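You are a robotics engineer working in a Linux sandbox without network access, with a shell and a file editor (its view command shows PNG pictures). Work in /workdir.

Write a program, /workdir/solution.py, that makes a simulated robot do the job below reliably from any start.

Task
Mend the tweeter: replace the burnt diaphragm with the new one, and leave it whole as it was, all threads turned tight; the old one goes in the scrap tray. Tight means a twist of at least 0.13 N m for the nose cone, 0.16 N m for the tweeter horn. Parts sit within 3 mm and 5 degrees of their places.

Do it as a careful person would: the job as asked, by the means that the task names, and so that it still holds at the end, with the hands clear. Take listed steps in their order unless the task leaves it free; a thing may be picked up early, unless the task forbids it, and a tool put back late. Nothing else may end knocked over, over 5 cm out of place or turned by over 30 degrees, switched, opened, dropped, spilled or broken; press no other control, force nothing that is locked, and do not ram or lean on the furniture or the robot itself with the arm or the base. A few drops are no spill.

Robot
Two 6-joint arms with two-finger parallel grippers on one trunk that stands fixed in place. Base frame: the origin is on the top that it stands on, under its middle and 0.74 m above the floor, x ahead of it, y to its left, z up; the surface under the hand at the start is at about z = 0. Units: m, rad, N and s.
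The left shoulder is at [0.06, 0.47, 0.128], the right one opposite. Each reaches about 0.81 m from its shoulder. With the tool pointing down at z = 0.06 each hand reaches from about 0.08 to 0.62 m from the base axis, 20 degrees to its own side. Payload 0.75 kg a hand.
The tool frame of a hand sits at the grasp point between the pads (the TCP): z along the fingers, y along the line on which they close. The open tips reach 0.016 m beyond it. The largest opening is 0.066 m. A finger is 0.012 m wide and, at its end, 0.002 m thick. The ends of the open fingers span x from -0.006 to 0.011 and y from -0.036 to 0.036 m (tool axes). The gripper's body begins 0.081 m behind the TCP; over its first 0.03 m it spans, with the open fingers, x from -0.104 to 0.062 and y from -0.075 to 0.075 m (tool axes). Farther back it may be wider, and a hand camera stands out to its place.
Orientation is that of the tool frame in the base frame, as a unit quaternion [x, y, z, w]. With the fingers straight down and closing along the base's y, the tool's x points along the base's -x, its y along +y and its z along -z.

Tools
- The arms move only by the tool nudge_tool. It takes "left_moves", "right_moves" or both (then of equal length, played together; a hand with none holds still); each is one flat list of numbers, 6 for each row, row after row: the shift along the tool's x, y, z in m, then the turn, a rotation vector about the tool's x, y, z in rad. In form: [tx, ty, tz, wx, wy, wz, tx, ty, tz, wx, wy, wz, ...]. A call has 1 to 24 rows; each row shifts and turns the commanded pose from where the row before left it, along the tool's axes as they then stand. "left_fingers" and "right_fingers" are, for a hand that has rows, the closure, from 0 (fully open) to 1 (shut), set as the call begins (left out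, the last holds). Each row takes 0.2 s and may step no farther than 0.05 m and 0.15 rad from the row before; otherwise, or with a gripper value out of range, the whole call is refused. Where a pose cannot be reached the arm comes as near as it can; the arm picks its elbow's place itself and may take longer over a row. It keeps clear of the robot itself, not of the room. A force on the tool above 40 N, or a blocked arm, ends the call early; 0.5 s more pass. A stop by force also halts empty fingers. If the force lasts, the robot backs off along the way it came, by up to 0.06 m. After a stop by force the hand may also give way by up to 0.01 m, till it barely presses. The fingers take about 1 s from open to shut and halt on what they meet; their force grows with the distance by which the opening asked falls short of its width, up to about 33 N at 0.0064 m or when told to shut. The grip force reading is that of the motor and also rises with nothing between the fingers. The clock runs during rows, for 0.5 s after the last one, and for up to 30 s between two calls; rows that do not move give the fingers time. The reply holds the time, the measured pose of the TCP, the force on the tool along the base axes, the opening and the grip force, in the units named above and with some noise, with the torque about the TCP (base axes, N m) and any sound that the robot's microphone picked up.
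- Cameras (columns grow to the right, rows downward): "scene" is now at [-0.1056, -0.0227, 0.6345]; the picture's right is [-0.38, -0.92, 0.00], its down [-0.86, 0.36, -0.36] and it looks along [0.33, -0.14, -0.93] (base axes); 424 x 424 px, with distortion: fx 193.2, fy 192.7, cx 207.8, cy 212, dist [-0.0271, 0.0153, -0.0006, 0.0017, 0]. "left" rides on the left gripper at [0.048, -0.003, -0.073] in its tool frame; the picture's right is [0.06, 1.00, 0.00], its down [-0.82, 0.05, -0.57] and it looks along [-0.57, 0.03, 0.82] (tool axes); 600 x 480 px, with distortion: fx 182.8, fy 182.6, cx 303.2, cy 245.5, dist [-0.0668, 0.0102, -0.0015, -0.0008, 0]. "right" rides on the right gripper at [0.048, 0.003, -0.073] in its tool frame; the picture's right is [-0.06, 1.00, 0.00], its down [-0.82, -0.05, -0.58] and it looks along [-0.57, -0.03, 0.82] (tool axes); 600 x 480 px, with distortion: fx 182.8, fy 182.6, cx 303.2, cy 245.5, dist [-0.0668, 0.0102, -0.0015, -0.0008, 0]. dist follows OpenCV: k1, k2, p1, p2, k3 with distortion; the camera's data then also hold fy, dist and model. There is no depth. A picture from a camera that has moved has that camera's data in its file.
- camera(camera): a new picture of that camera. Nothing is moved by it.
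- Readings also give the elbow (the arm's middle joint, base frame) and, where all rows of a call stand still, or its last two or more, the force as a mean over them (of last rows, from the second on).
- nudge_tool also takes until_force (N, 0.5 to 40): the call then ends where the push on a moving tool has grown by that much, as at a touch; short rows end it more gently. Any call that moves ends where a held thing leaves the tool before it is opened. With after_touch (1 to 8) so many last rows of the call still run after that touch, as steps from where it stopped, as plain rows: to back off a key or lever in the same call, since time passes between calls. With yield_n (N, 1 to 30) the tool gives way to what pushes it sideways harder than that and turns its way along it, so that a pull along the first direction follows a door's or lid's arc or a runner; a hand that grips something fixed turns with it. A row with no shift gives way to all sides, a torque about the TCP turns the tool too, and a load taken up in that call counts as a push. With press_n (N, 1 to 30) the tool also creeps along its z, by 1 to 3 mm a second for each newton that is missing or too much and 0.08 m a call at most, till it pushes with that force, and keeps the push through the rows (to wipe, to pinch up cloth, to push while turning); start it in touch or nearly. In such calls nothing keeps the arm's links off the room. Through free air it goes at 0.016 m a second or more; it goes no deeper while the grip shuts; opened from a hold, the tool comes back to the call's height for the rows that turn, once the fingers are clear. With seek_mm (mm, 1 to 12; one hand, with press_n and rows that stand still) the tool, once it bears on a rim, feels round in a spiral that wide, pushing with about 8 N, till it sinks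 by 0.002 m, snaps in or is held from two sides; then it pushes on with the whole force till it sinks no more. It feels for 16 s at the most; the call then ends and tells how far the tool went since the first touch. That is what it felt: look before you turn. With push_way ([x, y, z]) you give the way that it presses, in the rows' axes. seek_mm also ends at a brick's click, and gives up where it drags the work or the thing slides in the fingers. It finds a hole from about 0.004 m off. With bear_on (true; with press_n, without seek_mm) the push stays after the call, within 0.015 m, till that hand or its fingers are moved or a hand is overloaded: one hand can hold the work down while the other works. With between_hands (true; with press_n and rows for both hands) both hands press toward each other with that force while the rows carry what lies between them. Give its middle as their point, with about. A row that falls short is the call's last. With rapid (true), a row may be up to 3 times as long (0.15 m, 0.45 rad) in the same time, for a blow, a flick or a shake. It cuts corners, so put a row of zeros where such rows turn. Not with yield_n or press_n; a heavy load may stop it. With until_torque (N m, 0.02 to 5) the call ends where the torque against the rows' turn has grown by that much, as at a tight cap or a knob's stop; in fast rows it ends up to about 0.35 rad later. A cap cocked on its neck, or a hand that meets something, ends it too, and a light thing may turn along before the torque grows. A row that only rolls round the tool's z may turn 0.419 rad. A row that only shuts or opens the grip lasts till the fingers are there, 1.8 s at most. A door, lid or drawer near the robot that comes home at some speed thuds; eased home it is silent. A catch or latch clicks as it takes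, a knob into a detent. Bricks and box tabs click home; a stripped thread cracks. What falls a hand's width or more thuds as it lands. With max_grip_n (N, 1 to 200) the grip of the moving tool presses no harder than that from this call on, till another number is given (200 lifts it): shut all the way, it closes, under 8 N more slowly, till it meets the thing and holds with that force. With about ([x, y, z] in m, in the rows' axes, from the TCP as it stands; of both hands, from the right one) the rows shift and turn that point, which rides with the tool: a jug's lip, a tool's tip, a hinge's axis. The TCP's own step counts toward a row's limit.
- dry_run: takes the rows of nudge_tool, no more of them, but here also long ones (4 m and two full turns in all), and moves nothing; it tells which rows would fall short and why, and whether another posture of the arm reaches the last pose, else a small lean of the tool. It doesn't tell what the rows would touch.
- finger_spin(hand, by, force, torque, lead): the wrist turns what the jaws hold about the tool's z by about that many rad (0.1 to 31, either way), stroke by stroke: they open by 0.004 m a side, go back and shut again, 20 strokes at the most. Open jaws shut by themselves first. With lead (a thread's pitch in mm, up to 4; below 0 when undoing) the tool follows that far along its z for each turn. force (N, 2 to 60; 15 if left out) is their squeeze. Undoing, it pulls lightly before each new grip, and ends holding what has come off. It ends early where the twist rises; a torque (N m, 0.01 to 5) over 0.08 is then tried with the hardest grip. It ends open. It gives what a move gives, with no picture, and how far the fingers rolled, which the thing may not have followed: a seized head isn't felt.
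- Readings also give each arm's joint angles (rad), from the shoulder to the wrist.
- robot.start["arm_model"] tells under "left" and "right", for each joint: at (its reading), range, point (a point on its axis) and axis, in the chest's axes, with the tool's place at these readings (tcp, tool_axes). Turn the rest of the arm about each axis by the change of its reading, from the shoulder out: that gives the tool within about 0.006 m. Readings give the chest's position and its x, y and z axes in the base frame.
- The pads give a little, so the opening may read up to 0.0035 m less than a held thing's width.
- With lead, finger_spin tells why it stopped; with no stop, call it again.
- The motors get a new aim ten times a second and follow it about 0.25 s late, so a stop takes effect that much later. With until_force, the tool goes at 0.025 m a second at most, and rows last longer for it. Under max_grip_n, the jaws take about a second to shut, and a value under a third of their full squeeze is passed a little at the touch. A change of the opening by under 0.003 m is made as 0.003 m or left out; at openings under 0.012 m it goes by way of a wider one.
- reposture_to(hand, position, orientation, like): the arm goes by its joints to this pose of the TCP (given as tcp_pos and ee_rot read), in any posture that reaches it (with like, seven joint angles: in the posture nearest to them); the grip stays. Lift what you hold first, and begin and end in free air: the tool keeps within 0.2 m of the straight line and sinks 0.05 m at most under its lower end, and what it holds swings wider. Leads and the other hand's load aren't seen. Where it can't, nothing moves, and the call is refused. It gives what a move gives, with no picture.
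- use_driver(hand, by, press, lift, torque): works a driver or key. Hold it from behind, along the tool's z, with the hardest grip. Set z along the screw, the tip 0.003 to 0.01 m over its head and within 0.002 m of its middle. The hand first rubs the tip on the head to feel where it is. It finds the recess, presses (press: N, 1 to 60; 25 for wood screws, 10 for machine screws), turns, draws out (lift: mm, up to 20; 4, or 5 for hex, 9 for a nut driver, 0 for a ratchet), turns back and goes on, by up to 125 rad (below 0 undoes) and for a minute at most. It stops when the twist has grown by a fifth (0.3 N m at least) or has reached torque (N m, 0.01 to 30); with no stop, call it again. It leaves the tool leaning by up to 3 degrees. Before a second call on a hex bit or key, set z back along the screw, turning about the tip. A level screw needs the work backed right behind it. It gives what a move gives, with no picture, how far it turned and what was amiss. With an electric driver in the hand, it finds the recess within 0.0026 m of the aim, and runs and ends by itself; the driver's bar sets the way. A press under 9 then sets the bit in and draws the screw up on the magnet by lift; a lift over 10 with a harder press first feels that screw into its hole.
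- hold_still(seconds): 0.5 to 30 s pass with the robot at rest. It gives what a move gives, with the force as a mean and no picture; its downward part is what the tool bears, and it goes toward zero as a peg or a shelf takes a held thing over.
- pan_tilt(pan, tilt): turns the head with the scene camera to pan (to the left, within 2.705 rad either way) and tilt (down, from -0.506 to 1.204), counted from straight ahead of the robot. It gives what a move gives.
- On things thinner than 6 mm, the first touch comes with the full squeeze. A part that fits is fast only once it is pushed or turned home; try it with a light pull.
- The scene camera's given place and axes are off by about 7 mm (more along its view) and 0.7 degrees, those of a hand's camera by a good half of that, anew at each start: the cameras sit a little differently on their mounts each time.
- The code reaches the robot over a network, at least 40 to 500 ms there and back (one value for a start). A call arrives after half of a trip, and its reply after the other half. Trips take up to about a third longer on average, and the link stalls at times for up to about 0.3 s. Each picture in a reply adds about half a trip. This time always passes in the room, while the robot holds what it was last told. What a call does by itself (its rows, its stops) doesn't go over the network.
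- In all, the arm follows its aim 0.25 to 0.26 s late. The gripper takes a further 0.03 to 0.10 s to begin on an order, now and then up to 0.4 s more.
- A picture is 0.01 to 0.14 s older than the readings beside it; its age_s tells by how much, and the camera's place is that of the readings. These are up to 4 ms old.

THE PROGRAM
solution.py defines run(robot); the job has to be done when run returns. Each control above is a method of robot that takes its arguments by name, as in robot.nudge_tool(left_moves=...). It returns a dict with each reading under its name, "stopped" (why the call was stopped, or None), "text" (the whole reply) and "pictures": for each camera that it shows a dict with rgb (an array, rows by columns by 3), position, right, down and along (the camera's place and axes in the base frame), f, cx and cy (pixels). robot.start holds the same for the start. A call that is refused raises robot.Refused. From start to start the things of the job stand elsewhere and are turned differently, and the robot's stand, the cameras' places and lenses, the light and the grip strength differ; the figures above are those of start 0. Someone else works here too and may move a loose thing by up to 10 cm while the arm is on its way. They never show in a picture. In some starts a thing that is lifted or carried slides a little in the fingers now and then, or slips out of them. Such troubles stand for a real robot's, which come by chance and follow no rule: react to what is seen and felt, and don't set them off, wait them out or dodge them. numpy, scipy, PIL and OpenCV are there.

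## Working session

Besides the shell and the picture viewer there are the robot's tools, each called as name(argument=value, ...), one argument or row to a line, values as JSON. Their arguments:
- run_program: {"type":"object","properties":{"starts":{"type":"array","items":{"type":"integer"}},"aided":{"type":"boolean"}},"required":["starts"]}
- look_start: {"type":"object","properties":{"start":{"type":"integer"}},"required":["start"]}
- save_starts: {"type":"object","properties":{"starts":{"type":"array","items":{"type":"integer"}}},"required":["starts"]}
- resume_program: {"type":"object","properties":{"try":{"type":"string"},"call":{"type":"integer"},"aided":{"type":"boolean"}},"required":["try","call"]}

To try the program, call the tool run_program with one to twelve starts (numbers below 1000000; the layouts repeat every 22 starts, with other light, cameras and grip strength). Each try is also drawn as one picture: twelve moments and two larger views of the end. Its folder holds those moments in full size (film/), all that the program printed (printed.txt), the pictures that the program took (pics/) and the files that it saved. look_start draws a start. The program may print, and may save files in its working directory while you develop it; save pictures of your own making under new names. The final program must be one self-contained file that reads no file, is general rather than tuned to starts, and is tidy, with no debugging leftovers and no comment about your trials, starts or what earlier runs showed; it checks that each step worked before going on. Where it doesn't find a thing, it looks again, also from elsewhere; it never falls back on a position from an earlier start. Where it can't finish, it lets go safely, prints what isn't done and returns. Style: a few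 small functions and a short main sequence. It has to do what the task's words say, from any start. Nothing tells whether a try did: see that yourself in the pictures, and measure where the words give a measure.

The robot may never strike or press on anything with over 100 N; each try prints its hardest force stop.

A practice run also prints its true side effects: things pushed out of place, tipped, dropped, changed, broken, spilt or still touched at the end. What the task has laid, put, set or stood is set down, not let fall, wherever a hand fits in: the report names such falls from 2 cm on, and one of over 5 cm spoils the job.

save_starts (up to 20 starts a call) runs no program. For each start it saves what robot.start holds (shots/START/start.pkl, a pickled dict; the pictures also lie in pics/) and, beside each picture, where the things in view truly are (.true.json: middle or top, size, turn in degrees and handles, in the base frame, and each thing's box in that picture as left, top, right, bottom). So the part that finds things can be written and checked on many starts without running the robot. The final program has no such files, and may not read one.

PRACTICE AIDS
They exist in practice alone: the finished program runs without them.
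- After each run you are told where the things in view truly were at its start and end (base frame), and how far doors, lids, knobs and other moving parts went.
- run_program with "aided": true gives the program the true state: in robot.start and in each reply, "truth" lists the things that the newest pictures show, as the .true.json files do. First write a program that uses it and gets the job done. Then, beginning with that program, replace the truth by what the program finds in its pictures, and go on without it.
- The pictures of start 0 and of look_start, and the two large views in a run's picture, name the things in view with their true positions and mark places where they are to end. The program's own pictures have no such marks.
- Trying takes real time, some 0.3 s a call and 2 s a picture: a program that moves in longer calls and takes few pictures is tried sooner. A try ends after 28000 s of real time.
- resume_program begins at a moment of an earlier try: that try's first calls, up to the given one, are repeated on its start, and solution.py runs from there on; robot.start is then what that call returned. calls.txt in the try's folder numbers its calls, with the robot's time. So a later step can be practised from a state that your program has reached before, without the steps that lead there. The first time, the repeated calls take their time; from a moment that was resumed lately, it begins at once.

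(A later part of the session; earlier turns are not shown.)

```bash
cd /workdir; cat dev/arm2.py; cat dev/harness.py; cat dev/build.py
```

```text
from collections import namedtuple
Part = namedtuple('Part', 'name radius height seat hold force pitch strokes')
HORN = Part('horn', .028, .054, .040, .042, 15, .0015, 4)
CONE = Part('cone', .010, .032, .066, .0175, 25, .001, 5)
BUSH = Part('bush', .008, .011, .055, .0185, 15, 0, 0)
OLD = Part('burnt', .020, .015, .040, .024, 12, 0, 0)
NEW = OLD._replace(name='new')
PARKED = {}
UP = np.array([0, 0, 1.])
def closure(w): return float(np.clip(1 - w / .066, 0, 1))

class Arm:
    def __init__(s, robot, side):
        s.robot, s.side, s.error = robot, side, np.zeros(6)
        s.take(robot.start)
        s.aim = s.read
        s.mount = inv(s.read) @ Picture(robot.start['pictures'][side]).stated
    def take(s, r):
        h, s.reply = s.side, r
        s.read = pose(Rot.from_quat(r[h + '_ee_rot']).as_matrix(), r[h + '_tcp_pos'])
        s.width, s.angles = r[h + '_gripper_width'], r[h + '_joint angles']
        if r['stopped']: s.aim = s.read
    @property
    def tool(s): return moved(s.read, s.error)
    @property
    def at(s): return s.tool[:3, 3]
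    @property
    def yaw(s): return yaw_of(s.tool)
    def note(s, tag):
        r, h = s.reply, s.side
        log(tag, f"t{r['t']} {h[0]} p", mm(s.at - s.W[:3, 3]), 'lag', mm((s.read - s.aim)[:3, 3]), 'tilt', deg(s.tool[:2, 2]), 'q6', s.angles[6], 'F', np.array(r[h + '_contact_force']), 'Tz', r[h + '_wrist_torque'][2], 'w', mm(s.width), r[h + '_gripper_force'], r['stopped'] or '', ' '.join(l for l in r['text'].split('\n') if not l.startswith(('t:', 'left', 'right', 'chest', 'head'))))
    def play(s, poses, opening=None, tag='play', **options):
        if opening is not None: options[s.side + '_fingers'] = closure(opening)
        for i in range(0, len(poses), 24):
            rows = []
            for T in poses[i:i + 24]:
                d, s.aim = inv(s.aim) @ T, T
                rows += [*d[:3, 3], *rotvec(d[:3, :3])]
            s.take(s.robot.nudge_tool(**{s.side + '_moves': [float(v) for v in rows]}, **options)); s.note(tag)
            if s.reply['stopped']: return False
        return True
    def line(s, *goals, step=.03):
        poses = [s.aim]
        for goal in goals:
            T = poses[-1]; d = gap(T, moved(goal, -s.error))
            n = int(max(1, np.ceil(np.linalg.norm(d[:3]) / step), np.ceil(np.linalg.norm(d[3:]) / .14)))
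            poses += [moved(T, d * i / n) for i in range(1, n + 1)]
        return poses[1:]
    def go(s, *goals, step=.03, **options): return s.play(s.line(*goals, step=step), tag='go', **options)
    def settle(s, goal, tol=.0008, tries=3, step=.03, **options):
        for _ in range(tries):
            poses = s.line(goal, step=step); end = poses[-1]
            for k in range(12):
                a, ph = .006 * (1 - k / 12), k * np.pi / 2
                poses.append(moved(end, a * np.r_[np.cos(ph), np.sin(ph), .7 * np.cos(ph + 2.3), 0, 0, 0]))
            s.play(poses + [end], tag='settle', **options)
            s.aim = s.read
            d = gap(s.tool, goal)
            if np.linalg.norm(d[:3] * [1, 1, .6]) < tol and np.linalg.norm(d[3:5]) < .012: break
    def glide(s, goal, step=.004, **options):
        band = np.array([.004, .009, .006, .002, .002, 0])
        J = jacobian(s.robot.start['arm_model'][s.side], s.angles)
        d = gap(s.tool, goal)
        dq, lag = np.linalg.solve(J, d), np.linalg.solve(J, gap(s.read, s.aim))
        k = np.clip(abs(dq) / .003, 0, 1)
        first = moved(s.read, J @ (k * np.sign(dq) * np.maximum(band, lag * np.sign(dq)) + (1 - k) * lag))
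        n = int(np.ceil(np.linalg.norm(d[:3]) / step))
        return s.play([moved(first, d * i / n) for i in range(n + 1)], tag='glide', **options)
    def roll(s, to, pitch=0, step=.4, wait=0, **options):
        by = to - s.angles[6]; n = int(np.ceil(abs(by) / step))
        return s.play([s.aim] * wait + [s.aim @ upright([0, 0, pitch * a / 2 / np.pi], a) for a in by * np.arange(1, n + 1) / n], tag=f'roll{by:.2f}', **options)
    def grip(s, part):
        s.play([s.aim], 0, tag='grip', max_grip_n=part.force)
    def release(s, part): s.play([s.aim] * 4, 2 * part.radius + .016, tag='release')
    def picture(s, tag=''):
        pic = Picture(s.robot.camera(camera=s.side)['pictures'][s.side])
        pic.cam = s.tool @ s.mount
        MARKS.append(dict(call=pic.pic['call'], side=s.side, tag=tag, tool=s.tool, read=s.read, X=s.mount, W=s.W, width=s.width, truth=truth()))
        return pic
    def look(s, solids=(), extra=None, tag='', **kw):
        pic = s.picture(tag)
        tool, q, E = fit_tweeter(pic, s.tool, s.mount, s.W, s.width, solids, extra, **kw)
        e0 = s.error
        if q > .4: s.error = gap(s.read, tool)
        MARKS[-1].update(tool=s.tool, q=q)
        log('LOOK', tag, 'q', round(q, 2), len(E), 'err', mm(s.error[:3]), deg(s.error[3:]), 'change', mm((s.error - e0)[:3]), deg((s.error - e0)[3:]), 'at', mm(s.at - s.W[:3, 3]))
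        return pic

def first_look(A):
    W = A.W; c = W[:3, 3]
    A.play(A.line(down(c + .22 * UP)) + [moved(down(c + .22 * UP), -A.error)] * 2)
    x, q = fit_mount(A.picture('mount'), A.mount, A.width); A.mount = moved(A.mount, x); log('mount', mm(x), q)
    A.settle(down(c + .165 * UP), tries=1)
    horn = [(W, .0305, .04, .094)]
    starts = [np.r_[a, b, 0, 0, 0, 0] for a in np.arange(-2, 3) * .006 for b in np.arange(-2, 3) * .006]
    A.look(horn, arcs(.0244, .094), sigma=(.02, .1), starts=starts, reaches=(10, 6, 4, 3, 2, 2))

def unscrew(A, part, solids):
    c = A.W[:3, 3]; z = part.seat + part.hold
    A.roll(2.85, opening=2 * part.radius + .016)
    A.settle(down(c + (z + .03) * UP, A.yaw), tries=1); A.look(solids, tag='above')
    A.settle(down(c + z * UP, A.yaw), tries=1, step=.015); A.look(solids, tag='round')
    for i in range(12):
        if np.linalg.norm(A.at - c - z * UP) > .002: A.settle(down(c + z * UP, A.yaw), tol=.0012, tries=2)
        A.grip(part)
        A.roll(-2.85, part.pitch); z += part.pitch * .9; log(tstr('magnet', part.name))
        if i + 1 >= part.strokes:
            A.look(solids, tag='turned'); z0 = A.at[2]; aim = A.aim
            A.glide(down(np.r_[c[:2], z0 + .008], A.yaw)); A.look(solids, tag='pulled'); log(tstr('magnet', part.name))
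            if A.at[2] - z0 > .004: return
            A.play([aim])
        A.roll(2.85, wait=3, opening=2 * part.radius + .016); A.look(solids, tag='stroke')

def lift(A, part, top, solids):
    c = A.W[:3, 3]
    while A.at[2] - part.hold < top + .004:
        A.glide(down(np.r_[c[:2], A.at[2] + .012], A.yaw)); log(tstr('magnet', part.name))
    A.go(down(np.r_[c[:2], top + .015 + part.hold], A.yaw)); A.look(solids, tag='lifted')

def park(A, part, spot, floor=0.):
    z = A.at[2]
    A.roll(A.angles[0])
    A.picture('carry')
    A.go(down(np.r_[spot, z]), down(np.r_[spot, floor + part.hold + .025]))
    A.settle(down(np.r_[spot, floor + part.hold + .012]), tries=1); A.picture('hover'); log(tstr(part.name))
    A.glide(down(np.r_[spot, floor + part.hold - .003])); log(tstr(part.name))
    A.release(part); log(tstr(part.name)); A.picture('released'); PARKED[part.name] = A.read
    A.go(down(np.r_[spot, floor + part.hold + .035]), step=.015); A.picture('parked')
    A.go(down(np.r_[spot, .14])); A.picture('high')

def pull_off(A, part, solids):
    c = A.W[:3, 3]; z = part.seat + part.hold
    A.go(down(c + .14 * UP), opening=2 * part.radius + .016)
    A.settle(down(c + (z + .03) * UP), tries=1); A.look(solids, tag='above')
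    A.settle(down(c + (z + .002) * UP), tries=1, step=.015); A.look(solids, tag='round')
    A.settle(down(c + z * UP)); A.look(solids, tag='round')
    A.grip(part); A.look(solids, tag='held'); log(tstr('magnet', part.name))
    lift(A, part, .074, solids)

BLUE, LIGHT = np.array([-.6, 0, .6]), np.ones(3) / 3
def disc_edges():
    rings = (.02, -BLUE, 24), (.0158, BLUE, 24), (.00865, -BLUE, 16), (.0035, LIGHT, 8)
    return np.vstack([arcs(r, .015, n) for r, _, n in rings]), np.vstack([np.tile(c, (n, 1)) for _, c, n in rings])
def see_disc(pic, T, sigma=(.01, .3), tilts=(0,)):
    E, sign = disc_edges(); top = upright([0, 0, .015]); E = E - [0, 0, .015]; T = T @ top
    x, q = max((fit(pic, lambda x: pic.project(apply(moved(T, x), E)), sign, .5, np.repeat(sigma, 3), np.r_[0, 0, 0, a, b, 0], (5, 4, 3, 2, 2)) for a in tilts for b in tilts), key=lambda f: f[1])
    F = moved(T, x); MARKS[-1]['uv'] = [pic.project(apply(F, E[:, 2]))]
    log('DISC q', q, 'shift', mm(x[:3]), 'tilt', deg(F[:2, 2]))
    return F @ inv(top)
def ground(pic, uv, z):
    c = pic.pic
    n = cv2.undistortPoints(np.array(uv, float).reshape(-1, 1, 2), np.array([[c['f'], 0, c['cx']], [0, c['fy'], c['cy']], [0, 0, 1]]), np.array(c['dist']))[:, 0]
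    d = np.c_[n, np.ones(len(n))] @ pic.cam[:3, :3].T
    return pic.cam[:3, 3] + d * ((z - pic.cam[2, 3]) / d[:, 2:])
def blue_near(pic, p, z):
    rgb = cv2.GaussianBlur(pic.rgb.astype(np.float32), (0, 0), 1); b = (rgb[..., 2] - rgb[..., 0]) / (rgb.sum(-1) + 60)
    P = ground(pic, np.argwhere(b > .05)[:, ::-1], z); P = P[np.linalg.norm(P[:, :2] - p[:2], axis=1) < .05]
    return (P.min(0) + P.max(0)) / 2
def wiggle(A, goal, amp=.006, n=24, per=5, **kw):
    poses = A.line(goal); end = poses[-1]; poses = []
    for k in range(n - 1):
        a, ph = amp * (1 - k / n), k * 2 * np.pi / per
        poses.append(moved(end, a * np.r_[np.cos(ph), np.sin(ph), 0, 0, 0, 0]))
    A.play(poses + [end], tag='wiggle', **kw)
def repick(A, part):
    T = moved(PARKED[part.name], A.error); p = T[:3, 3] * [1, 1, 0] + (part.hold) * UP
    A.go(down(np.r_[A.at[:2], .15]), down(np.r_[p[:2], .15]), down(p + .03 * UP), opening=2 * part.radius + .016)
    A.settle(down(p + .03 * UP), tries=1); A.picture('repick')
    A.settle(down(p), step=.015); A.picture('round'); A.grip(part); A.picture('held'); log(tstr(part.name))
    held = inv(A.tool) @ upright(np.r_[p[0], A.at[1], 0])
    A.go(down(np.r_[p[:2], .12 + part.hold]))
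    return held
def hover(A, part, held, z, solids, tol=.0006):
    c = A.W[:3, 3]; off = np.r_[(A.tool[:3, :3] @ held[:3, 3])]
    goal = lambda z: down(c + z * UP - off, A.yaw)
    A.go(goal(z + .02)); A.settle(goal(z + .012), tries=1); A.look(solids, tag='hover')
    A.settle(goal(z + .003), tol=tol); A.look(solids, tag='hover'); log('part at', mm(apply(A.tool, held[:3, 3]) - c), tstr(part.name))
    return goal
def search(A, goal, amp=.007, zamp=.003):
    end = moved(goal, -A.error); poses = []
    for k in range(21):
        a, ph = amp * (1 - k / 30), k * 2 * np.pi / 5
        poses.append(moved(end, np.r_[a * np.cos(ph), a * np.sin(ph), zamp * np.cos(k * np.pi * 2 / 3), 0, 0, 0]))
    A.play(poses + [end], tag='search')
def insert(A, part, held, top, solids):
    goal = hover(A, part, held, top + .001, solids, .001)
    for d in ([0, 0], [.002, 0], [-.002, 0], [0, .002], [0, -.002]):
        g = moved(goal(top - .004), np.r_[d, 0, 0, 0, 0])
        search(A, g); log(tstr('magnet', part.name))
        if A.at[2] < g[2, 3] + .0025: return goal
        A.settle(moved(goal(top + .004), np.r_[d, 0, 0, 0, 0]), tries=1)
    return goal
def seat(A, part, goal, solids):
    xy = A.at[:2]; z = goal(part.seat)[2, 3]
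    while A.at[2] > z + .008:
        A.glide(down(np.r_[xy, max(z + .003, A.at[2] - .014)], A.yaw)); log(tstr('magnet', part.name))
    search(A, down(np.r_[xy, z - .003], A.yaw), .005); A.look(solids, tag='seated'); log(tstr('magnet', part.name))
    A.release(part); log(tstr('magnet', part.name))
    A.go(down(np.r_[xy, .12], A.yaw), step=.015); A.look(solids, tag='left'); log(tstr('magnet', part.name))

# ---------------------------------------------------------------- dev harness
import pickle, traceback, time
LOG = open('log.txt', 'w'); MARKS = []; TAPE = None
def fmt(v):
    if isinstance(v, np.ndarray): return '[' + ' '.join(f'{x:.4g}' if v.dtype.kind == 'f' else str(x) for x in v.ravel()) + ']'
    return f'{v:.4g}' if isinstance(v, float) else str(v)
def log(*a): print(f'{len(TAPE.calls):3d}', *map(fmt, a), file=LOG, flush=True)
def mm(v): return np.round(np.asarray(v) * 1000, 1)
def deg(v): return np.round(np.degrees(v), 1)
def mark(pic, tag, *uv): MARKS.append((pic.pic.get('call'), pic.pic.get('name'), tag, [np.array(u).reshape(-1, 2) for u in uv]))
def truth(name=None):
    T = {t['name']: t for t in TAPE.truth}
    return T if name is None else next((t for k, t in T.items() if name in k), None)
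def tstr(*names):
    out = []
    for n in names:
        t, m = truth(n), truth('magnet')
        if t and m: out.append(f"{n} {fmt(mm(np.array(t['centre']) - np.array(m['centre']) * [1, 1, 0] * (n != 'magnet')))} y{t['yaw']} t{t['tilt']}")
    return ' | '.join(out)
def pack(r):
    r = dict(r); r['pictures'] = {k: dict(p, rgb=cv2.imencode('.png', p['rgb'], [cv2.IMWRITE_PNG_COMPRESSION, 1])[1]) for k, p in (r.get('pictures') or {}).items()}
    return r
def unpack(r, n):
    r = dict(r); r['pictures'] = {k: dict(p, rgb=cv2.imdecode(p['rgb'], 1), call=n, name=k) for k, p in (r.get('pictures') or {}).items()}
    return r
class Refused(Exception): pass
class Tape:
    def __init__(s, robot, path=None, n=0):
        s.robot, s.calls, s.old = robot, [], []
        s.Refused = robot.Refused if robot else Refused
        if path: s.first, old = pickle.load(open(path, 'rb')); s.old = old[:n]
        else: s.first = pack(robot.start)
        s.start = unpack(s.first, 0); s.truth = s.start.get('truth', []); s.t0 = time.time()
    def __getattr__(s, name):
        def call(**kw):
            i = len(s.calls)
            if i < len(s.old):
                was, kw0, r = s.old[i]
                assert was == name, f'tape call {i + 1}: {was} against {name}'
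            else:
                if s.robot is None: raise EOFError('end of tape')
                try: r = pack(getattr(s.robot, name)(**kw))
                except s.Refused as e: r = {'refused': str(e)}
            s.calls.append((name, kw, r))
            if 'refused' in r: log('REFUSED', r['refused']); raise s.Refused(r['refused'])
            if r.get('truth'): s.truth = list({t['name']: t for t in s.truth + r['truth']}.values())
            return unpack(r, i + 1)
        return call
_run = run
def run(robot):
    global TAPE
    TAPE = Tape(robot, *REPLAY)
    try: _run(TAPE)
    except Exception: traceback.print_exc(file=LOG); print(traceback.format_exc()[-500:])
    finally:
        log('real seconds', round(time.time() - TAPE.t0)); LOG.flush()
        if robot: pickle.dump((TAPE.first, TAPE.calls), open('tape.pkl', 'wb'))
        pickle.dump(MARKS, open('marks.pkl', 'wb'))
# build.py file... [@run n]  -> solution.py (dev build with harness)
import sys, glob
a = sys.argv[1:]; rep = ()
if len(a) > 2 and a[-2].startswith('@'):
    rep = (sorted(glob.glob(f'/workdir/runs/{a[-2][1:]}*'))[0] + '/tape.pkl', int(a[-1])); a = a[:-2]
open('/workdir/solution.py', 'w').write(''.join(open('/workdir/dev/' + f).read() for f in a + ['harness.py']) + f'REPLAY = {rep!r}\n')
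```

```bash
cd /workdir; cat dev/e6.py dev/e8.py dev/e10.py dev/e11.py; cat dev/tp.py
```

```text
def run(robot):
    L, A = Arm(robot, 'left'), Arm(robot, 'right')
    m = truth('magnet')
    W = A.W = L.W = upright(np.array(m['centre']) * [1, 1, 0], np.radians(m['yaw'])); c = W[:3, 3]
    L.go(down([0.25, 0.33, 0.24]))
    first_look(A)
    horn = [(W, .0305, .04, .099)]
    stack = [(W, .025, .04, .056), (W, .011, .04, .1)]
    unscrew(A, HORN, horn); lift(A, HORN, .098, horn); park(A, HORN, [.38, -.54])
    A.go(down(c + .16 * UP))
    unscrew(A, CONE, stack); lift(A, CONE, .074, stack); park(A, CONE, [.38, -.44])
    pull_off(A, BUSH, stack); park(A, BUSH, [.30, -.46])
    pull_off(A, OLD, stack); park(A, OLD, truth('scrap tray')['centre'][:2], .004)
    A.go(down(c + .14 * UP)); A.settle(down(c + .11 * UP), tries=1); A.look(stack, tag='bare')
    A.settle(down(c + [-.04, 0, .085]), tries=1); A.look(stack, tag='bare side')
def run(robot):
    L, A = Arm(robot, 'left'), Arm(robot, 'right')
    m = truth('magnet')
    W = A.W = L.W = upright(np.array(m['centre']) * [1, 1, 0], np.radians(m['yaw'])); c = W[:3, 3]
    L.go(down([0.25, 0.33, 0.24]))
    first_look(A)
    horn = [(W, .0305, .04, .099)]
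    stack = [(W, .025, .04, .056), (W, .011, .04, .1)]
    unscrew(A, HORN, horn); lift(A, HORN, .098, horn); park(A, HORN, [.38, -.54])
    A.go(down(c + .16 * UP))
    unscrew(A, CONE, stack); lift(A, CONE, .074, stack); park(A, CONE, [.38, -.44])
    pull_off(A, BUSH, stack); park(A, BUSH, [.30, -.46])
    pull_off(A, OLD, stack); park(A, OLD, truth('scrap tray')['centre'][:2], .004)
    A.go(down(c + .14 * UP)); A.settle(down(c + .11 * UP), tries=1); A.look(stack, tag='bare')
    A.settle(down(c + [-.04, 0, .085]), tries=1); A.look(stack, tag='bare side')

    A.go(down(c + .15 * UP), down([.25, -.3, .2]))
    bare = [(W, .004, .04, .074)]
    L.play(L.line(down(c + .22 * UP)) + [down(c + .22 * UP)] * 2)
    x, q = fit_mount(L.picture('mount'), L.mount, L.width); L.mount = moved(L.mount, x); log('mount', mm(x), q)
    L.settle(down(c + .165 * UP), tries=1)
    L.look(bare, sigma=(.02, .1), starts=[np.r_[a, b, 0, 0, 0, 0] for a in np.arange(-3, 4) * .007 for b in np.arange(-3, 4) * .007], reaches=(10, 6, 4, 3, 2, 2))
    L.settle(down(c + .12 * UP), tries=1); L.look(bare)
    p = np.array(truth('new')['centre'])
    L.settle(down(p + .1 * UP), tries=1); pic = L.picture('disc')
    D = see_disc(pic, upright(blue_near(pic, p, .022) - .015 * UP), tilts=(-.3, 0, .3))
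    L.settle(down(D[:3, 3] + .055 * UP), tries=1); D = see_disc(L.picture('disc'), D)
    p = apply(D, [0, 0, .0075]); log('disc', mm(p), tstr('magnet', 'new'))
    L.settle(down(p + .0125 * UP), step=.015, opening=.056); D = see_disc(L.picture('round'), D)
    L.grip(NEW); D = see_disc(L.picture('held'), D); held = inv(L.tool) @ D; log(mm(held[:3, 3]))
    corner = apply(W, [-.06, .044, .0125])
    L.go(down(L.at + .04 * UP), down(corner + .05 * UP))
    L.settle(down(corner + .04 * UP), tries=1); pic = L.look(bare, tag='corner'); held = inv(L.tool) @ see_disc(pic, L.tool @ held); log(mm(held[:3, 3]))
    L.glide(down(corner + (held[2, 3] - .002) * UP)); log(tstr('magnet', 'new'))
    L.release(NEW); L.go(down(corner + .08 * UP), step=.015); L.go(down(corner + .12 * UP), down([.25, .3, .2]))
    A.go(down(corner + .15 * UP), opening=.054); A.settle(down(corner + .07 * UP), tries=1)
    pic = A.look(bare, tag='corner'); D = see_disc(pic, upright(blue_near(pic, corner, .0275) - .015 * UP), (.01, .02)); log(mm(D[:3, 3] - c), tstr('new'))
    A.settle(down(np.r_[D[:2, 3], .0125 + NEW.hold]), step=.015); A.look(bare, tag='round')
    A.grip(NEW); pic = A.look(bare, tag='held'); D = see_disc(pic, D, (.003, .02)); held = inv(A.tool) @ D; log(mm(held[:3, 3]))
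    A.go(down(np.r_[A.at[:2], .125]))
    pic = A.picture('lifted'); held = inv(A.tool) @ see_disc(pic, A.tool @ held, (.002, .02)); log(mm(held[:3, 3]))
    goal = hover(A, NEW, held, .074, bare + [(W @ upright([0, 0, .077]), .021, 0, .028)])
    A.glide(goal(.070)); A.look(bare, tag='touch'); log(tstr('magnet', 'new'))
    A.aim = A.read
    wiggle(A, goal(.066)); A.look(bare, tag='wiggled'); log(tstr('magnet', 'new'))
def run(robot):
    L, A = Arm(robot, 'left'), Arm(robot, 'right')
    m = truth('magnet')
    W = A.W = L.W = upright(np.array(m['centre']) * [1, 1, 0], np.radians(m['yaw'])); c = W[:3, 3]
    L.go(down([0.25, 0.33, 0.24]))
    first_look(A)
    horn = [(W, .0305, .04, .099)]
    stack = [(W, .025, .04, .056), (W, .011, .04, .1)]
    unscrew(A, HORN, horn); lift(A, HORN, .098, horn); park(A, HORN, [.38, -.54])
    A.go(down(c + .16 * UP))
    unscrew(A, CONE, stack); lift(A, CONE, .074, stack); park(A, CONE, [.38, -.44])
    pull_off(A, BUSH, stack); park(A, BUSH, [.30, -.46])
    pull_off(A, OLD, stack); park(A, OLD, truth('scrap tray')['centre'][:2], .004)
    A.go(down(c + .14 * UP)); A.settle(down(c + .11 * UP), tries=1); A.look(stack, tag='bare')
    A.settle(down(c + [-.04, 0, .085]), tries=1); A.look(stack, tag='bare side')

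    A.go(down(c + .15 * UP), down([.25, -.3, .2]))
    bare = [(W, .004, .04, .074)]
    L.play(L.line(down(c + .22 * UP)) + [down(c + .22 * UP)] * 2)
    x, q = fit_mount(L.picture('mount'), L.mount, L.width); L.mount = moved(L.mount, x); log('mount', mm(x), q)
    L.settle(down(c + .165 * UP), tries=1)
    L.look(bare, sigma=(.02, .1), starts=[np.r_[a, b, 0, 0, 0, 0] for a in np.arange(-3, 4) * .007 for b in np.arange(-3, 4) * .007], reaches=(10, 6, 4, 3, 2, 2))
    L.settle(down(c + .12 * UP), tries=1); L.look(bare)
    p = np.array(truth('new')['centre'])
    L.settle(down(p + .1 * UP), tries=1); pic = L.picture('disc')
    D = see_disc(pic, upright(blue_near(pic, p, .022) - .015 * UP), tilts=(-.3, 0, .3))
    L.settle(down(D[:3, 3] + .055 * UP), tries=1); D = see_disc(L.picture('disc'), D)
    p = apply(D, [0, 0, .0075]); log('disc', mm(p), tstr('magnet', 'new'))
    L.settle(down(p + .0125 * UP), step=.015, opening=.056); D = see_disc(L.picture('round'), D)
    L.grip(NEW); D = see_disc(L.picture('held'), D); held = inv(L.tool) @ D; log(mm(held[:3, 3]))
    corner = apply(W, [-.06, .044, .0125])
    L.go(down(L.at + .04 * UP), down(corner + .05 * UP))
    L.settle(down(corner + .04 * UP), tries=1); pic = L.look(bare, tag='corner'); held = inv(L.tool) @ see_disc(pic, L.tool @ held); log(mm(held[:3, 3]))
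    L.glide(down(corner + (held[2, 3] - .002) * UP)); log(tstr('magnet', 'new'))
    L.release(NEW); L.go(down(corner + .08 * UP), step=.015); L.go(down(corner + .12 * UP), down([.25, .3, .2]))
    A.go(down(corner + .15 * UP), opening=.054); A.settle(down(corner + .07 * UP), tries=1)
    pic = A.look(bare, tag='corner'); D = see_disc(pic, upright(blue_near(pic, corner, .0275) - .015 * UP), (.01, .02)); log(mm(D[:3, 3] - c), tstr('new'))
    A.settle(down(np.r_[D[:2, 3], .0125 + NEW.hold]), step=.015); A.look(bare, tag='round')
    A.grip(NEW); pic = A.look(bare, tag='held'); D = see_disc(pic, D, (.003, .02)); held = inv(A.tool) @ D; log(mm(held[:3, 3]))
    A.go(down(np.r_[A.at[:2], .125]))
    pic = A.picture('lifted'); held = inv(A.tool) @ see_disc(pic, A.tool @ held, (.002, .02)); log(mm(held[:3, 3]))
    goal = hover(A, NEW, held, .074, bare + [(W @ upright([0, 0, .077]), .021, 0, .028)])
    A.glide(goal(.070)); A.look(bare, tag='touch'); log(tstr('magnet', 'new'))
    A.aim = A.read
    wiggle(A, goal(.066)); A.look(bare, tag='wiggled'); log(tstr('magnet', 'new'))

    A.play([A.aim] * 2, 0, max_grip_n=25)
    held[:3, 3] = [0, 0, .0218]
    seat(A, NEW, lambda z: down(c + (z + .0218) * UP), stack)
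    B, C = BUSH._replace(force=25), CONE._replace(force=30)
    held = repick(A, B); goal = insert(A, B, held, .074, stack); seat(A, B, goal, stack)
    held = repick(A, C)
    A.roll(-2.85)
    goal = insert(A, C, held, .074, stack); A.look(stack, tag='on stud')
    for i in range(4):
        A.roll(2.85, C.pitch); log(tstr('magnet', 'cone'))
        A.roll(-2.85, wait=3, opening=.036); A.look(stack, tag='stroke'); log(tstr('magnet', 'cone'))
        A.grip(C)
def run(robot):
    L, A = Arm(robot, 'left'), Arm(robot, 'right')
    m = truth('magnet')
    W = A.W = L.W = upright(np.array(m['centre']) * [1, 1, 0], np.radians(m['yaw'])); c = W[:3, 3]
    L.go(down([0.25, 0.33, 0.24]))
    first_look(A)
    horn = [(W, .0305, .04, .099)]
    stack = [(W, .025, .04, .056), (W, .011, .04, .1)]
    unscrew(A, HORN, horn); lift(A, HORN, .098, horn); park(A, HORN, [.38, -.54])
    A.go(down(c + .16 * UP))
    unscrew(A, CONE, stack); lift(A, CONE, .074, stack); park(A, CONE, [.38, -.44])
    pull_off(A, BUSH, stack); park(A, BUSH, [.30, -.46])
    pull_off(A, OLD, stack); park(A, OLD, truth('scrap tray')['centre'][:2], .004)
    A.go(down(c + .14 * UP)); A.settle(down(c + .11 * UP), tries=1); A.look(stack, tag='bare')
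    A.settle(down(c + [-.04, 0, .085]), tries=1); A.look(stack, tag='bare side')

    A.go(down(c + .15 * UP), down([.25, -.3, .2]))
    bare = [(W, .004, .04, .074)]
    L.play(L.line(down(c + .22 * UP)) + [down(c + .22 * UP)] * 2)
    x, q = fit_mount(L.picture('mount'), L.mount, L.width); L.mount = moved(L.mount, x); log('mount', mm(x), q)
    L.settle(down(c + .165 * UP), tries=1)
    L.look(bare, sigma=(.02, .1), starts=[np.r_[a, b, 0, 0, 0, 0] for a in np.arange(-3, 4) * .007 for b in np.arange(-3, 4) * .007], reaches=(10, 6, 4, 3, 2, 2))
    L.settle(down(c + .12 * UP), tries=1); L.look(bare)
    p = np.array(truth('new')['centre'])
    L.settle(down(p + .1 * UP), tries=1); pic = L.picture('disc')
    D = see_disc(pic, upright(blue_near(pic, p, .022) - .015 * UP), tilts=(-.3, 0, .3))
    L.settle(down(D[:3, 3] + .055 * UP), tries=1); D = see_disc(L.picture('disc'), D)
    p = apply(D, [0, 0, .0075]); log('disc', mm(p), tstr('magnet', 'new'))
    L.settle(down(p + .0125 * UP), step=.015, opening=.056); D = see_disc(L.picture('round'), D)
    L.grip(NEW); D = see_disc(L.picture('held'), D); held = inv(L.tool) @ D; log(mm(held[:3, 3]))
    corner = apply(W, [-.06, .044, .0125])
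    L.go(down(L.at + .04 * UP), down(corner + .05 * UP))
    L.settle(down(corner + .04 * UP), tries=1); pic = L.look(bare, tag='corner'); held = inv(L.tool) @ see_disc(pic, L.tool @ held); log(mm(held[:3, 3]))
    L.glide(down(corner + (held[2, 3] - .002) * UP)); log(tstr('magnet', 'new'))
    L.release(NEW); L.go(down(corner + .08 * UP), step=.015); L.go(down(corner + .12 * UP), down([.25, .3, .2]))
    A.go(down(corner + .15 * UP), opening=.054); A.settle(down(corner + .07 * UP), tries=1)
    pic = A.look(bare, tag='corner'); D = see_disc(pic, upright(blue_near(pic, corner, .0275) - .015 * UP), (.01, .02)); log(mm(D[:3, 3] - c), tstr('new'))
    A.settle(down(np.r_[D[:2, 3], .0125 + NEW.hold]), step=.015); A.look(bare, tag='round')
    A.grip(NEW); pic = A.look(bare, tag='held'); D = see_disc(pic, D, (.003, .02)); held = inv(A.tool) @ D; log(mm(held[:3, 3]))
    A.go(down(np.r_[A.at[:2], .125]))
    pic = A.picture('lifted'); held = inv(A.tool) @ see_disc(pic, A.tool @ held, (.002, .02)); log(mm(held[:3, 3]))
    goal = hover(A, NEW, held, .074, bare + [(W @ upright([0, 0, .077]), .021, 0, .028)])
    A.glide(goal(.070)); A.look(bare, tag='touch'); log(tstr('magnet', 'new'))
    A.aim = A.read
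    wiggle(A, goal(.066)); A.look(bare, tag='wiggled'); log(tstr('magnet', 'new'))

    A.play([A.aim] * 2, 0, max_grip_n=25)
    held[:3, 3] = [0, 0, .0218]
    seat(A, NEW, lambda z: down(c + (z + .0218) * UP), stack)
    B, C = BUSH._replace(force=25), CONE._replace(force=30)
    held = repick(A, B); goal = insert(A, B, held, .074, stack); seat(A, B, goal, stack)
    held = repick(A, C)
    A.roll(-2.85)
    goal = insert(A, C, held, .074, stack); A.look(stack, tag='on stud')
    for i in range(4):
        A.roll(2.85, C.pitch); log(tstr('magnet', 'cone'))
        A.roll(-2.85, wait=3, opening=.036); A.look(stack, tag='stroke'); log(tstr('magnet', 'cone'))
        A.grip(C)

    def creep(part, limit):
        for i in range(50):
            if A.angles[6] > 2.8:
                A.roll(-1., wait=3, opening=2 * part.radius + .016); A.grip(part)
            A.play([A.aim @ upright([0, 0, 0], a) for a in (.05, .1)] + [A.aim @ upright([0, 0, 0], .1)] * 2 if abs(A.reply['right_wrist_torque'][2]) < .15 else [A.aim @ upright([0, 0, 0], .03)] * 3, tag='creep')
            log('lag', mm(gap(A.read, A.aim)[5]), tstr('magnet', part.name))
            if abs(A.reply['right_wrist_torque'][2]) > limit or abs(gap(A.read, A.aim)[5]) > .12: break
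    A.roll(1.5, C.pitch, until_torque=.1); log(tstr('magnet', 'cone'))
    creep(C, .42)
    A.release(C); log(tstr('magnet', 'cone'))
    A.go(down(c + .15 * UP, A.yaw), step=.015); A.roll(A.angles[0])
    H = HORN._replace(force=25)
    held = repick(A, H)
    goal = hover(A, H, held, .1, horn, .001)
    A.roll(-2.85); A.settle(goal(.1), tries=1); pic = A.look(horn, tag='rolled')
    A.glide(goal(.080)); log(tstr('magnet', 'horn')); A.glide(goal(.060)); log(tstr('magnet', 'horn'))
    A.settle(goal(.058), tries=1); A.look(horn, tag='low'); log(tstr('magnet', 'horn'))
    A.glide(goal(.048)); log(tstr('magnet', 'horn'))
    search(A, goal(.042)); A.look(horn, tag='on collar'); log(tstr('magnet', 'horn'))
    for i in range(3):
        A.roll(2.85, H.pitch, until_torque=.15); log(tstr('magnet', 'horn'))
        A.roll(-2.85, wait=3, opening=.066); A.look(horn, tag='stroke'); log(tstr('magnet', 'horn'))
        A.grip(H)
    A.roll(2.85, H.pitch, step=.15, until_torque=.15); log(tstr('magnet', 'horn'))
    creep(H, .5)
    A.release(H); A.go(down(c + .15 * UP, A.yaw), step=.015); A.look(horn); log(tstr('magnet', 'horn', 'cone', 'bush', 'new'))
import pickle, glob, sys
sys.path.insert(0,'/workdir/dev')
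from core import *
from vis0 import draw, mont
def load(run):
    run=sorted(glob.glob(f'/workdir/runs/{run}*'))[0]
    first,calls=pickle.load(open(run+'/tape.pkl','rb')); marks=pickle.load(open(run+'/marks.pkl','rb'))
    out={}
    for m in marks:
        r=calls[m['call']-1][2] if m['call'] else first
        p=r['pictures'][m['side']]; pic=Picture(dict(p,rgb=cv2.imdecode(p['rgb'],1)))
        if 'tool' in m: pic.cam=m['tool']@m['X']
        pic.m=m; out[m['call']]=pic
    return out
def crop(pic,box,sc,pts=(),gamma=.75,label=None):
    im=(255*(pic.rgb/255.)**gamma).astype(np.uint8); x0,y0,x1,y1=map(int,box)
    im=cv2.copyMakeBorder(im,200,200,200,200,0)[y0+200:y1+200,x0+200:x1+200]
    out=draw(dict(rgb=im),[],sc)
    for u,col in zip(pts,[(0,255,0),(255,0,255),(255,255,0),(0,0,255)]*5): draw(None,np.reshape(u,(-1,2))-[x0,y0],sc,col,out)
    cv2.putText(out,label or f"{pic.m['call']} {pic.m['tag']}",(3,14),0,.5,(0,255,255),1); return out
if __name__=='__main__':
    P=load(sys.argv[1])
    if len(sys.argv)==2: print([(k,p.m['tag']) for k,p in P.items()]); sys.exit()
    mont([crop(P[int(k)],sys.argv[4].split(','),float(sys.argv[3]),P[int(k)].m.get('uv',()) if not k.endswith('_') else ()) for k in sys.argv[5:]],int(sys.argv[2]))
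```

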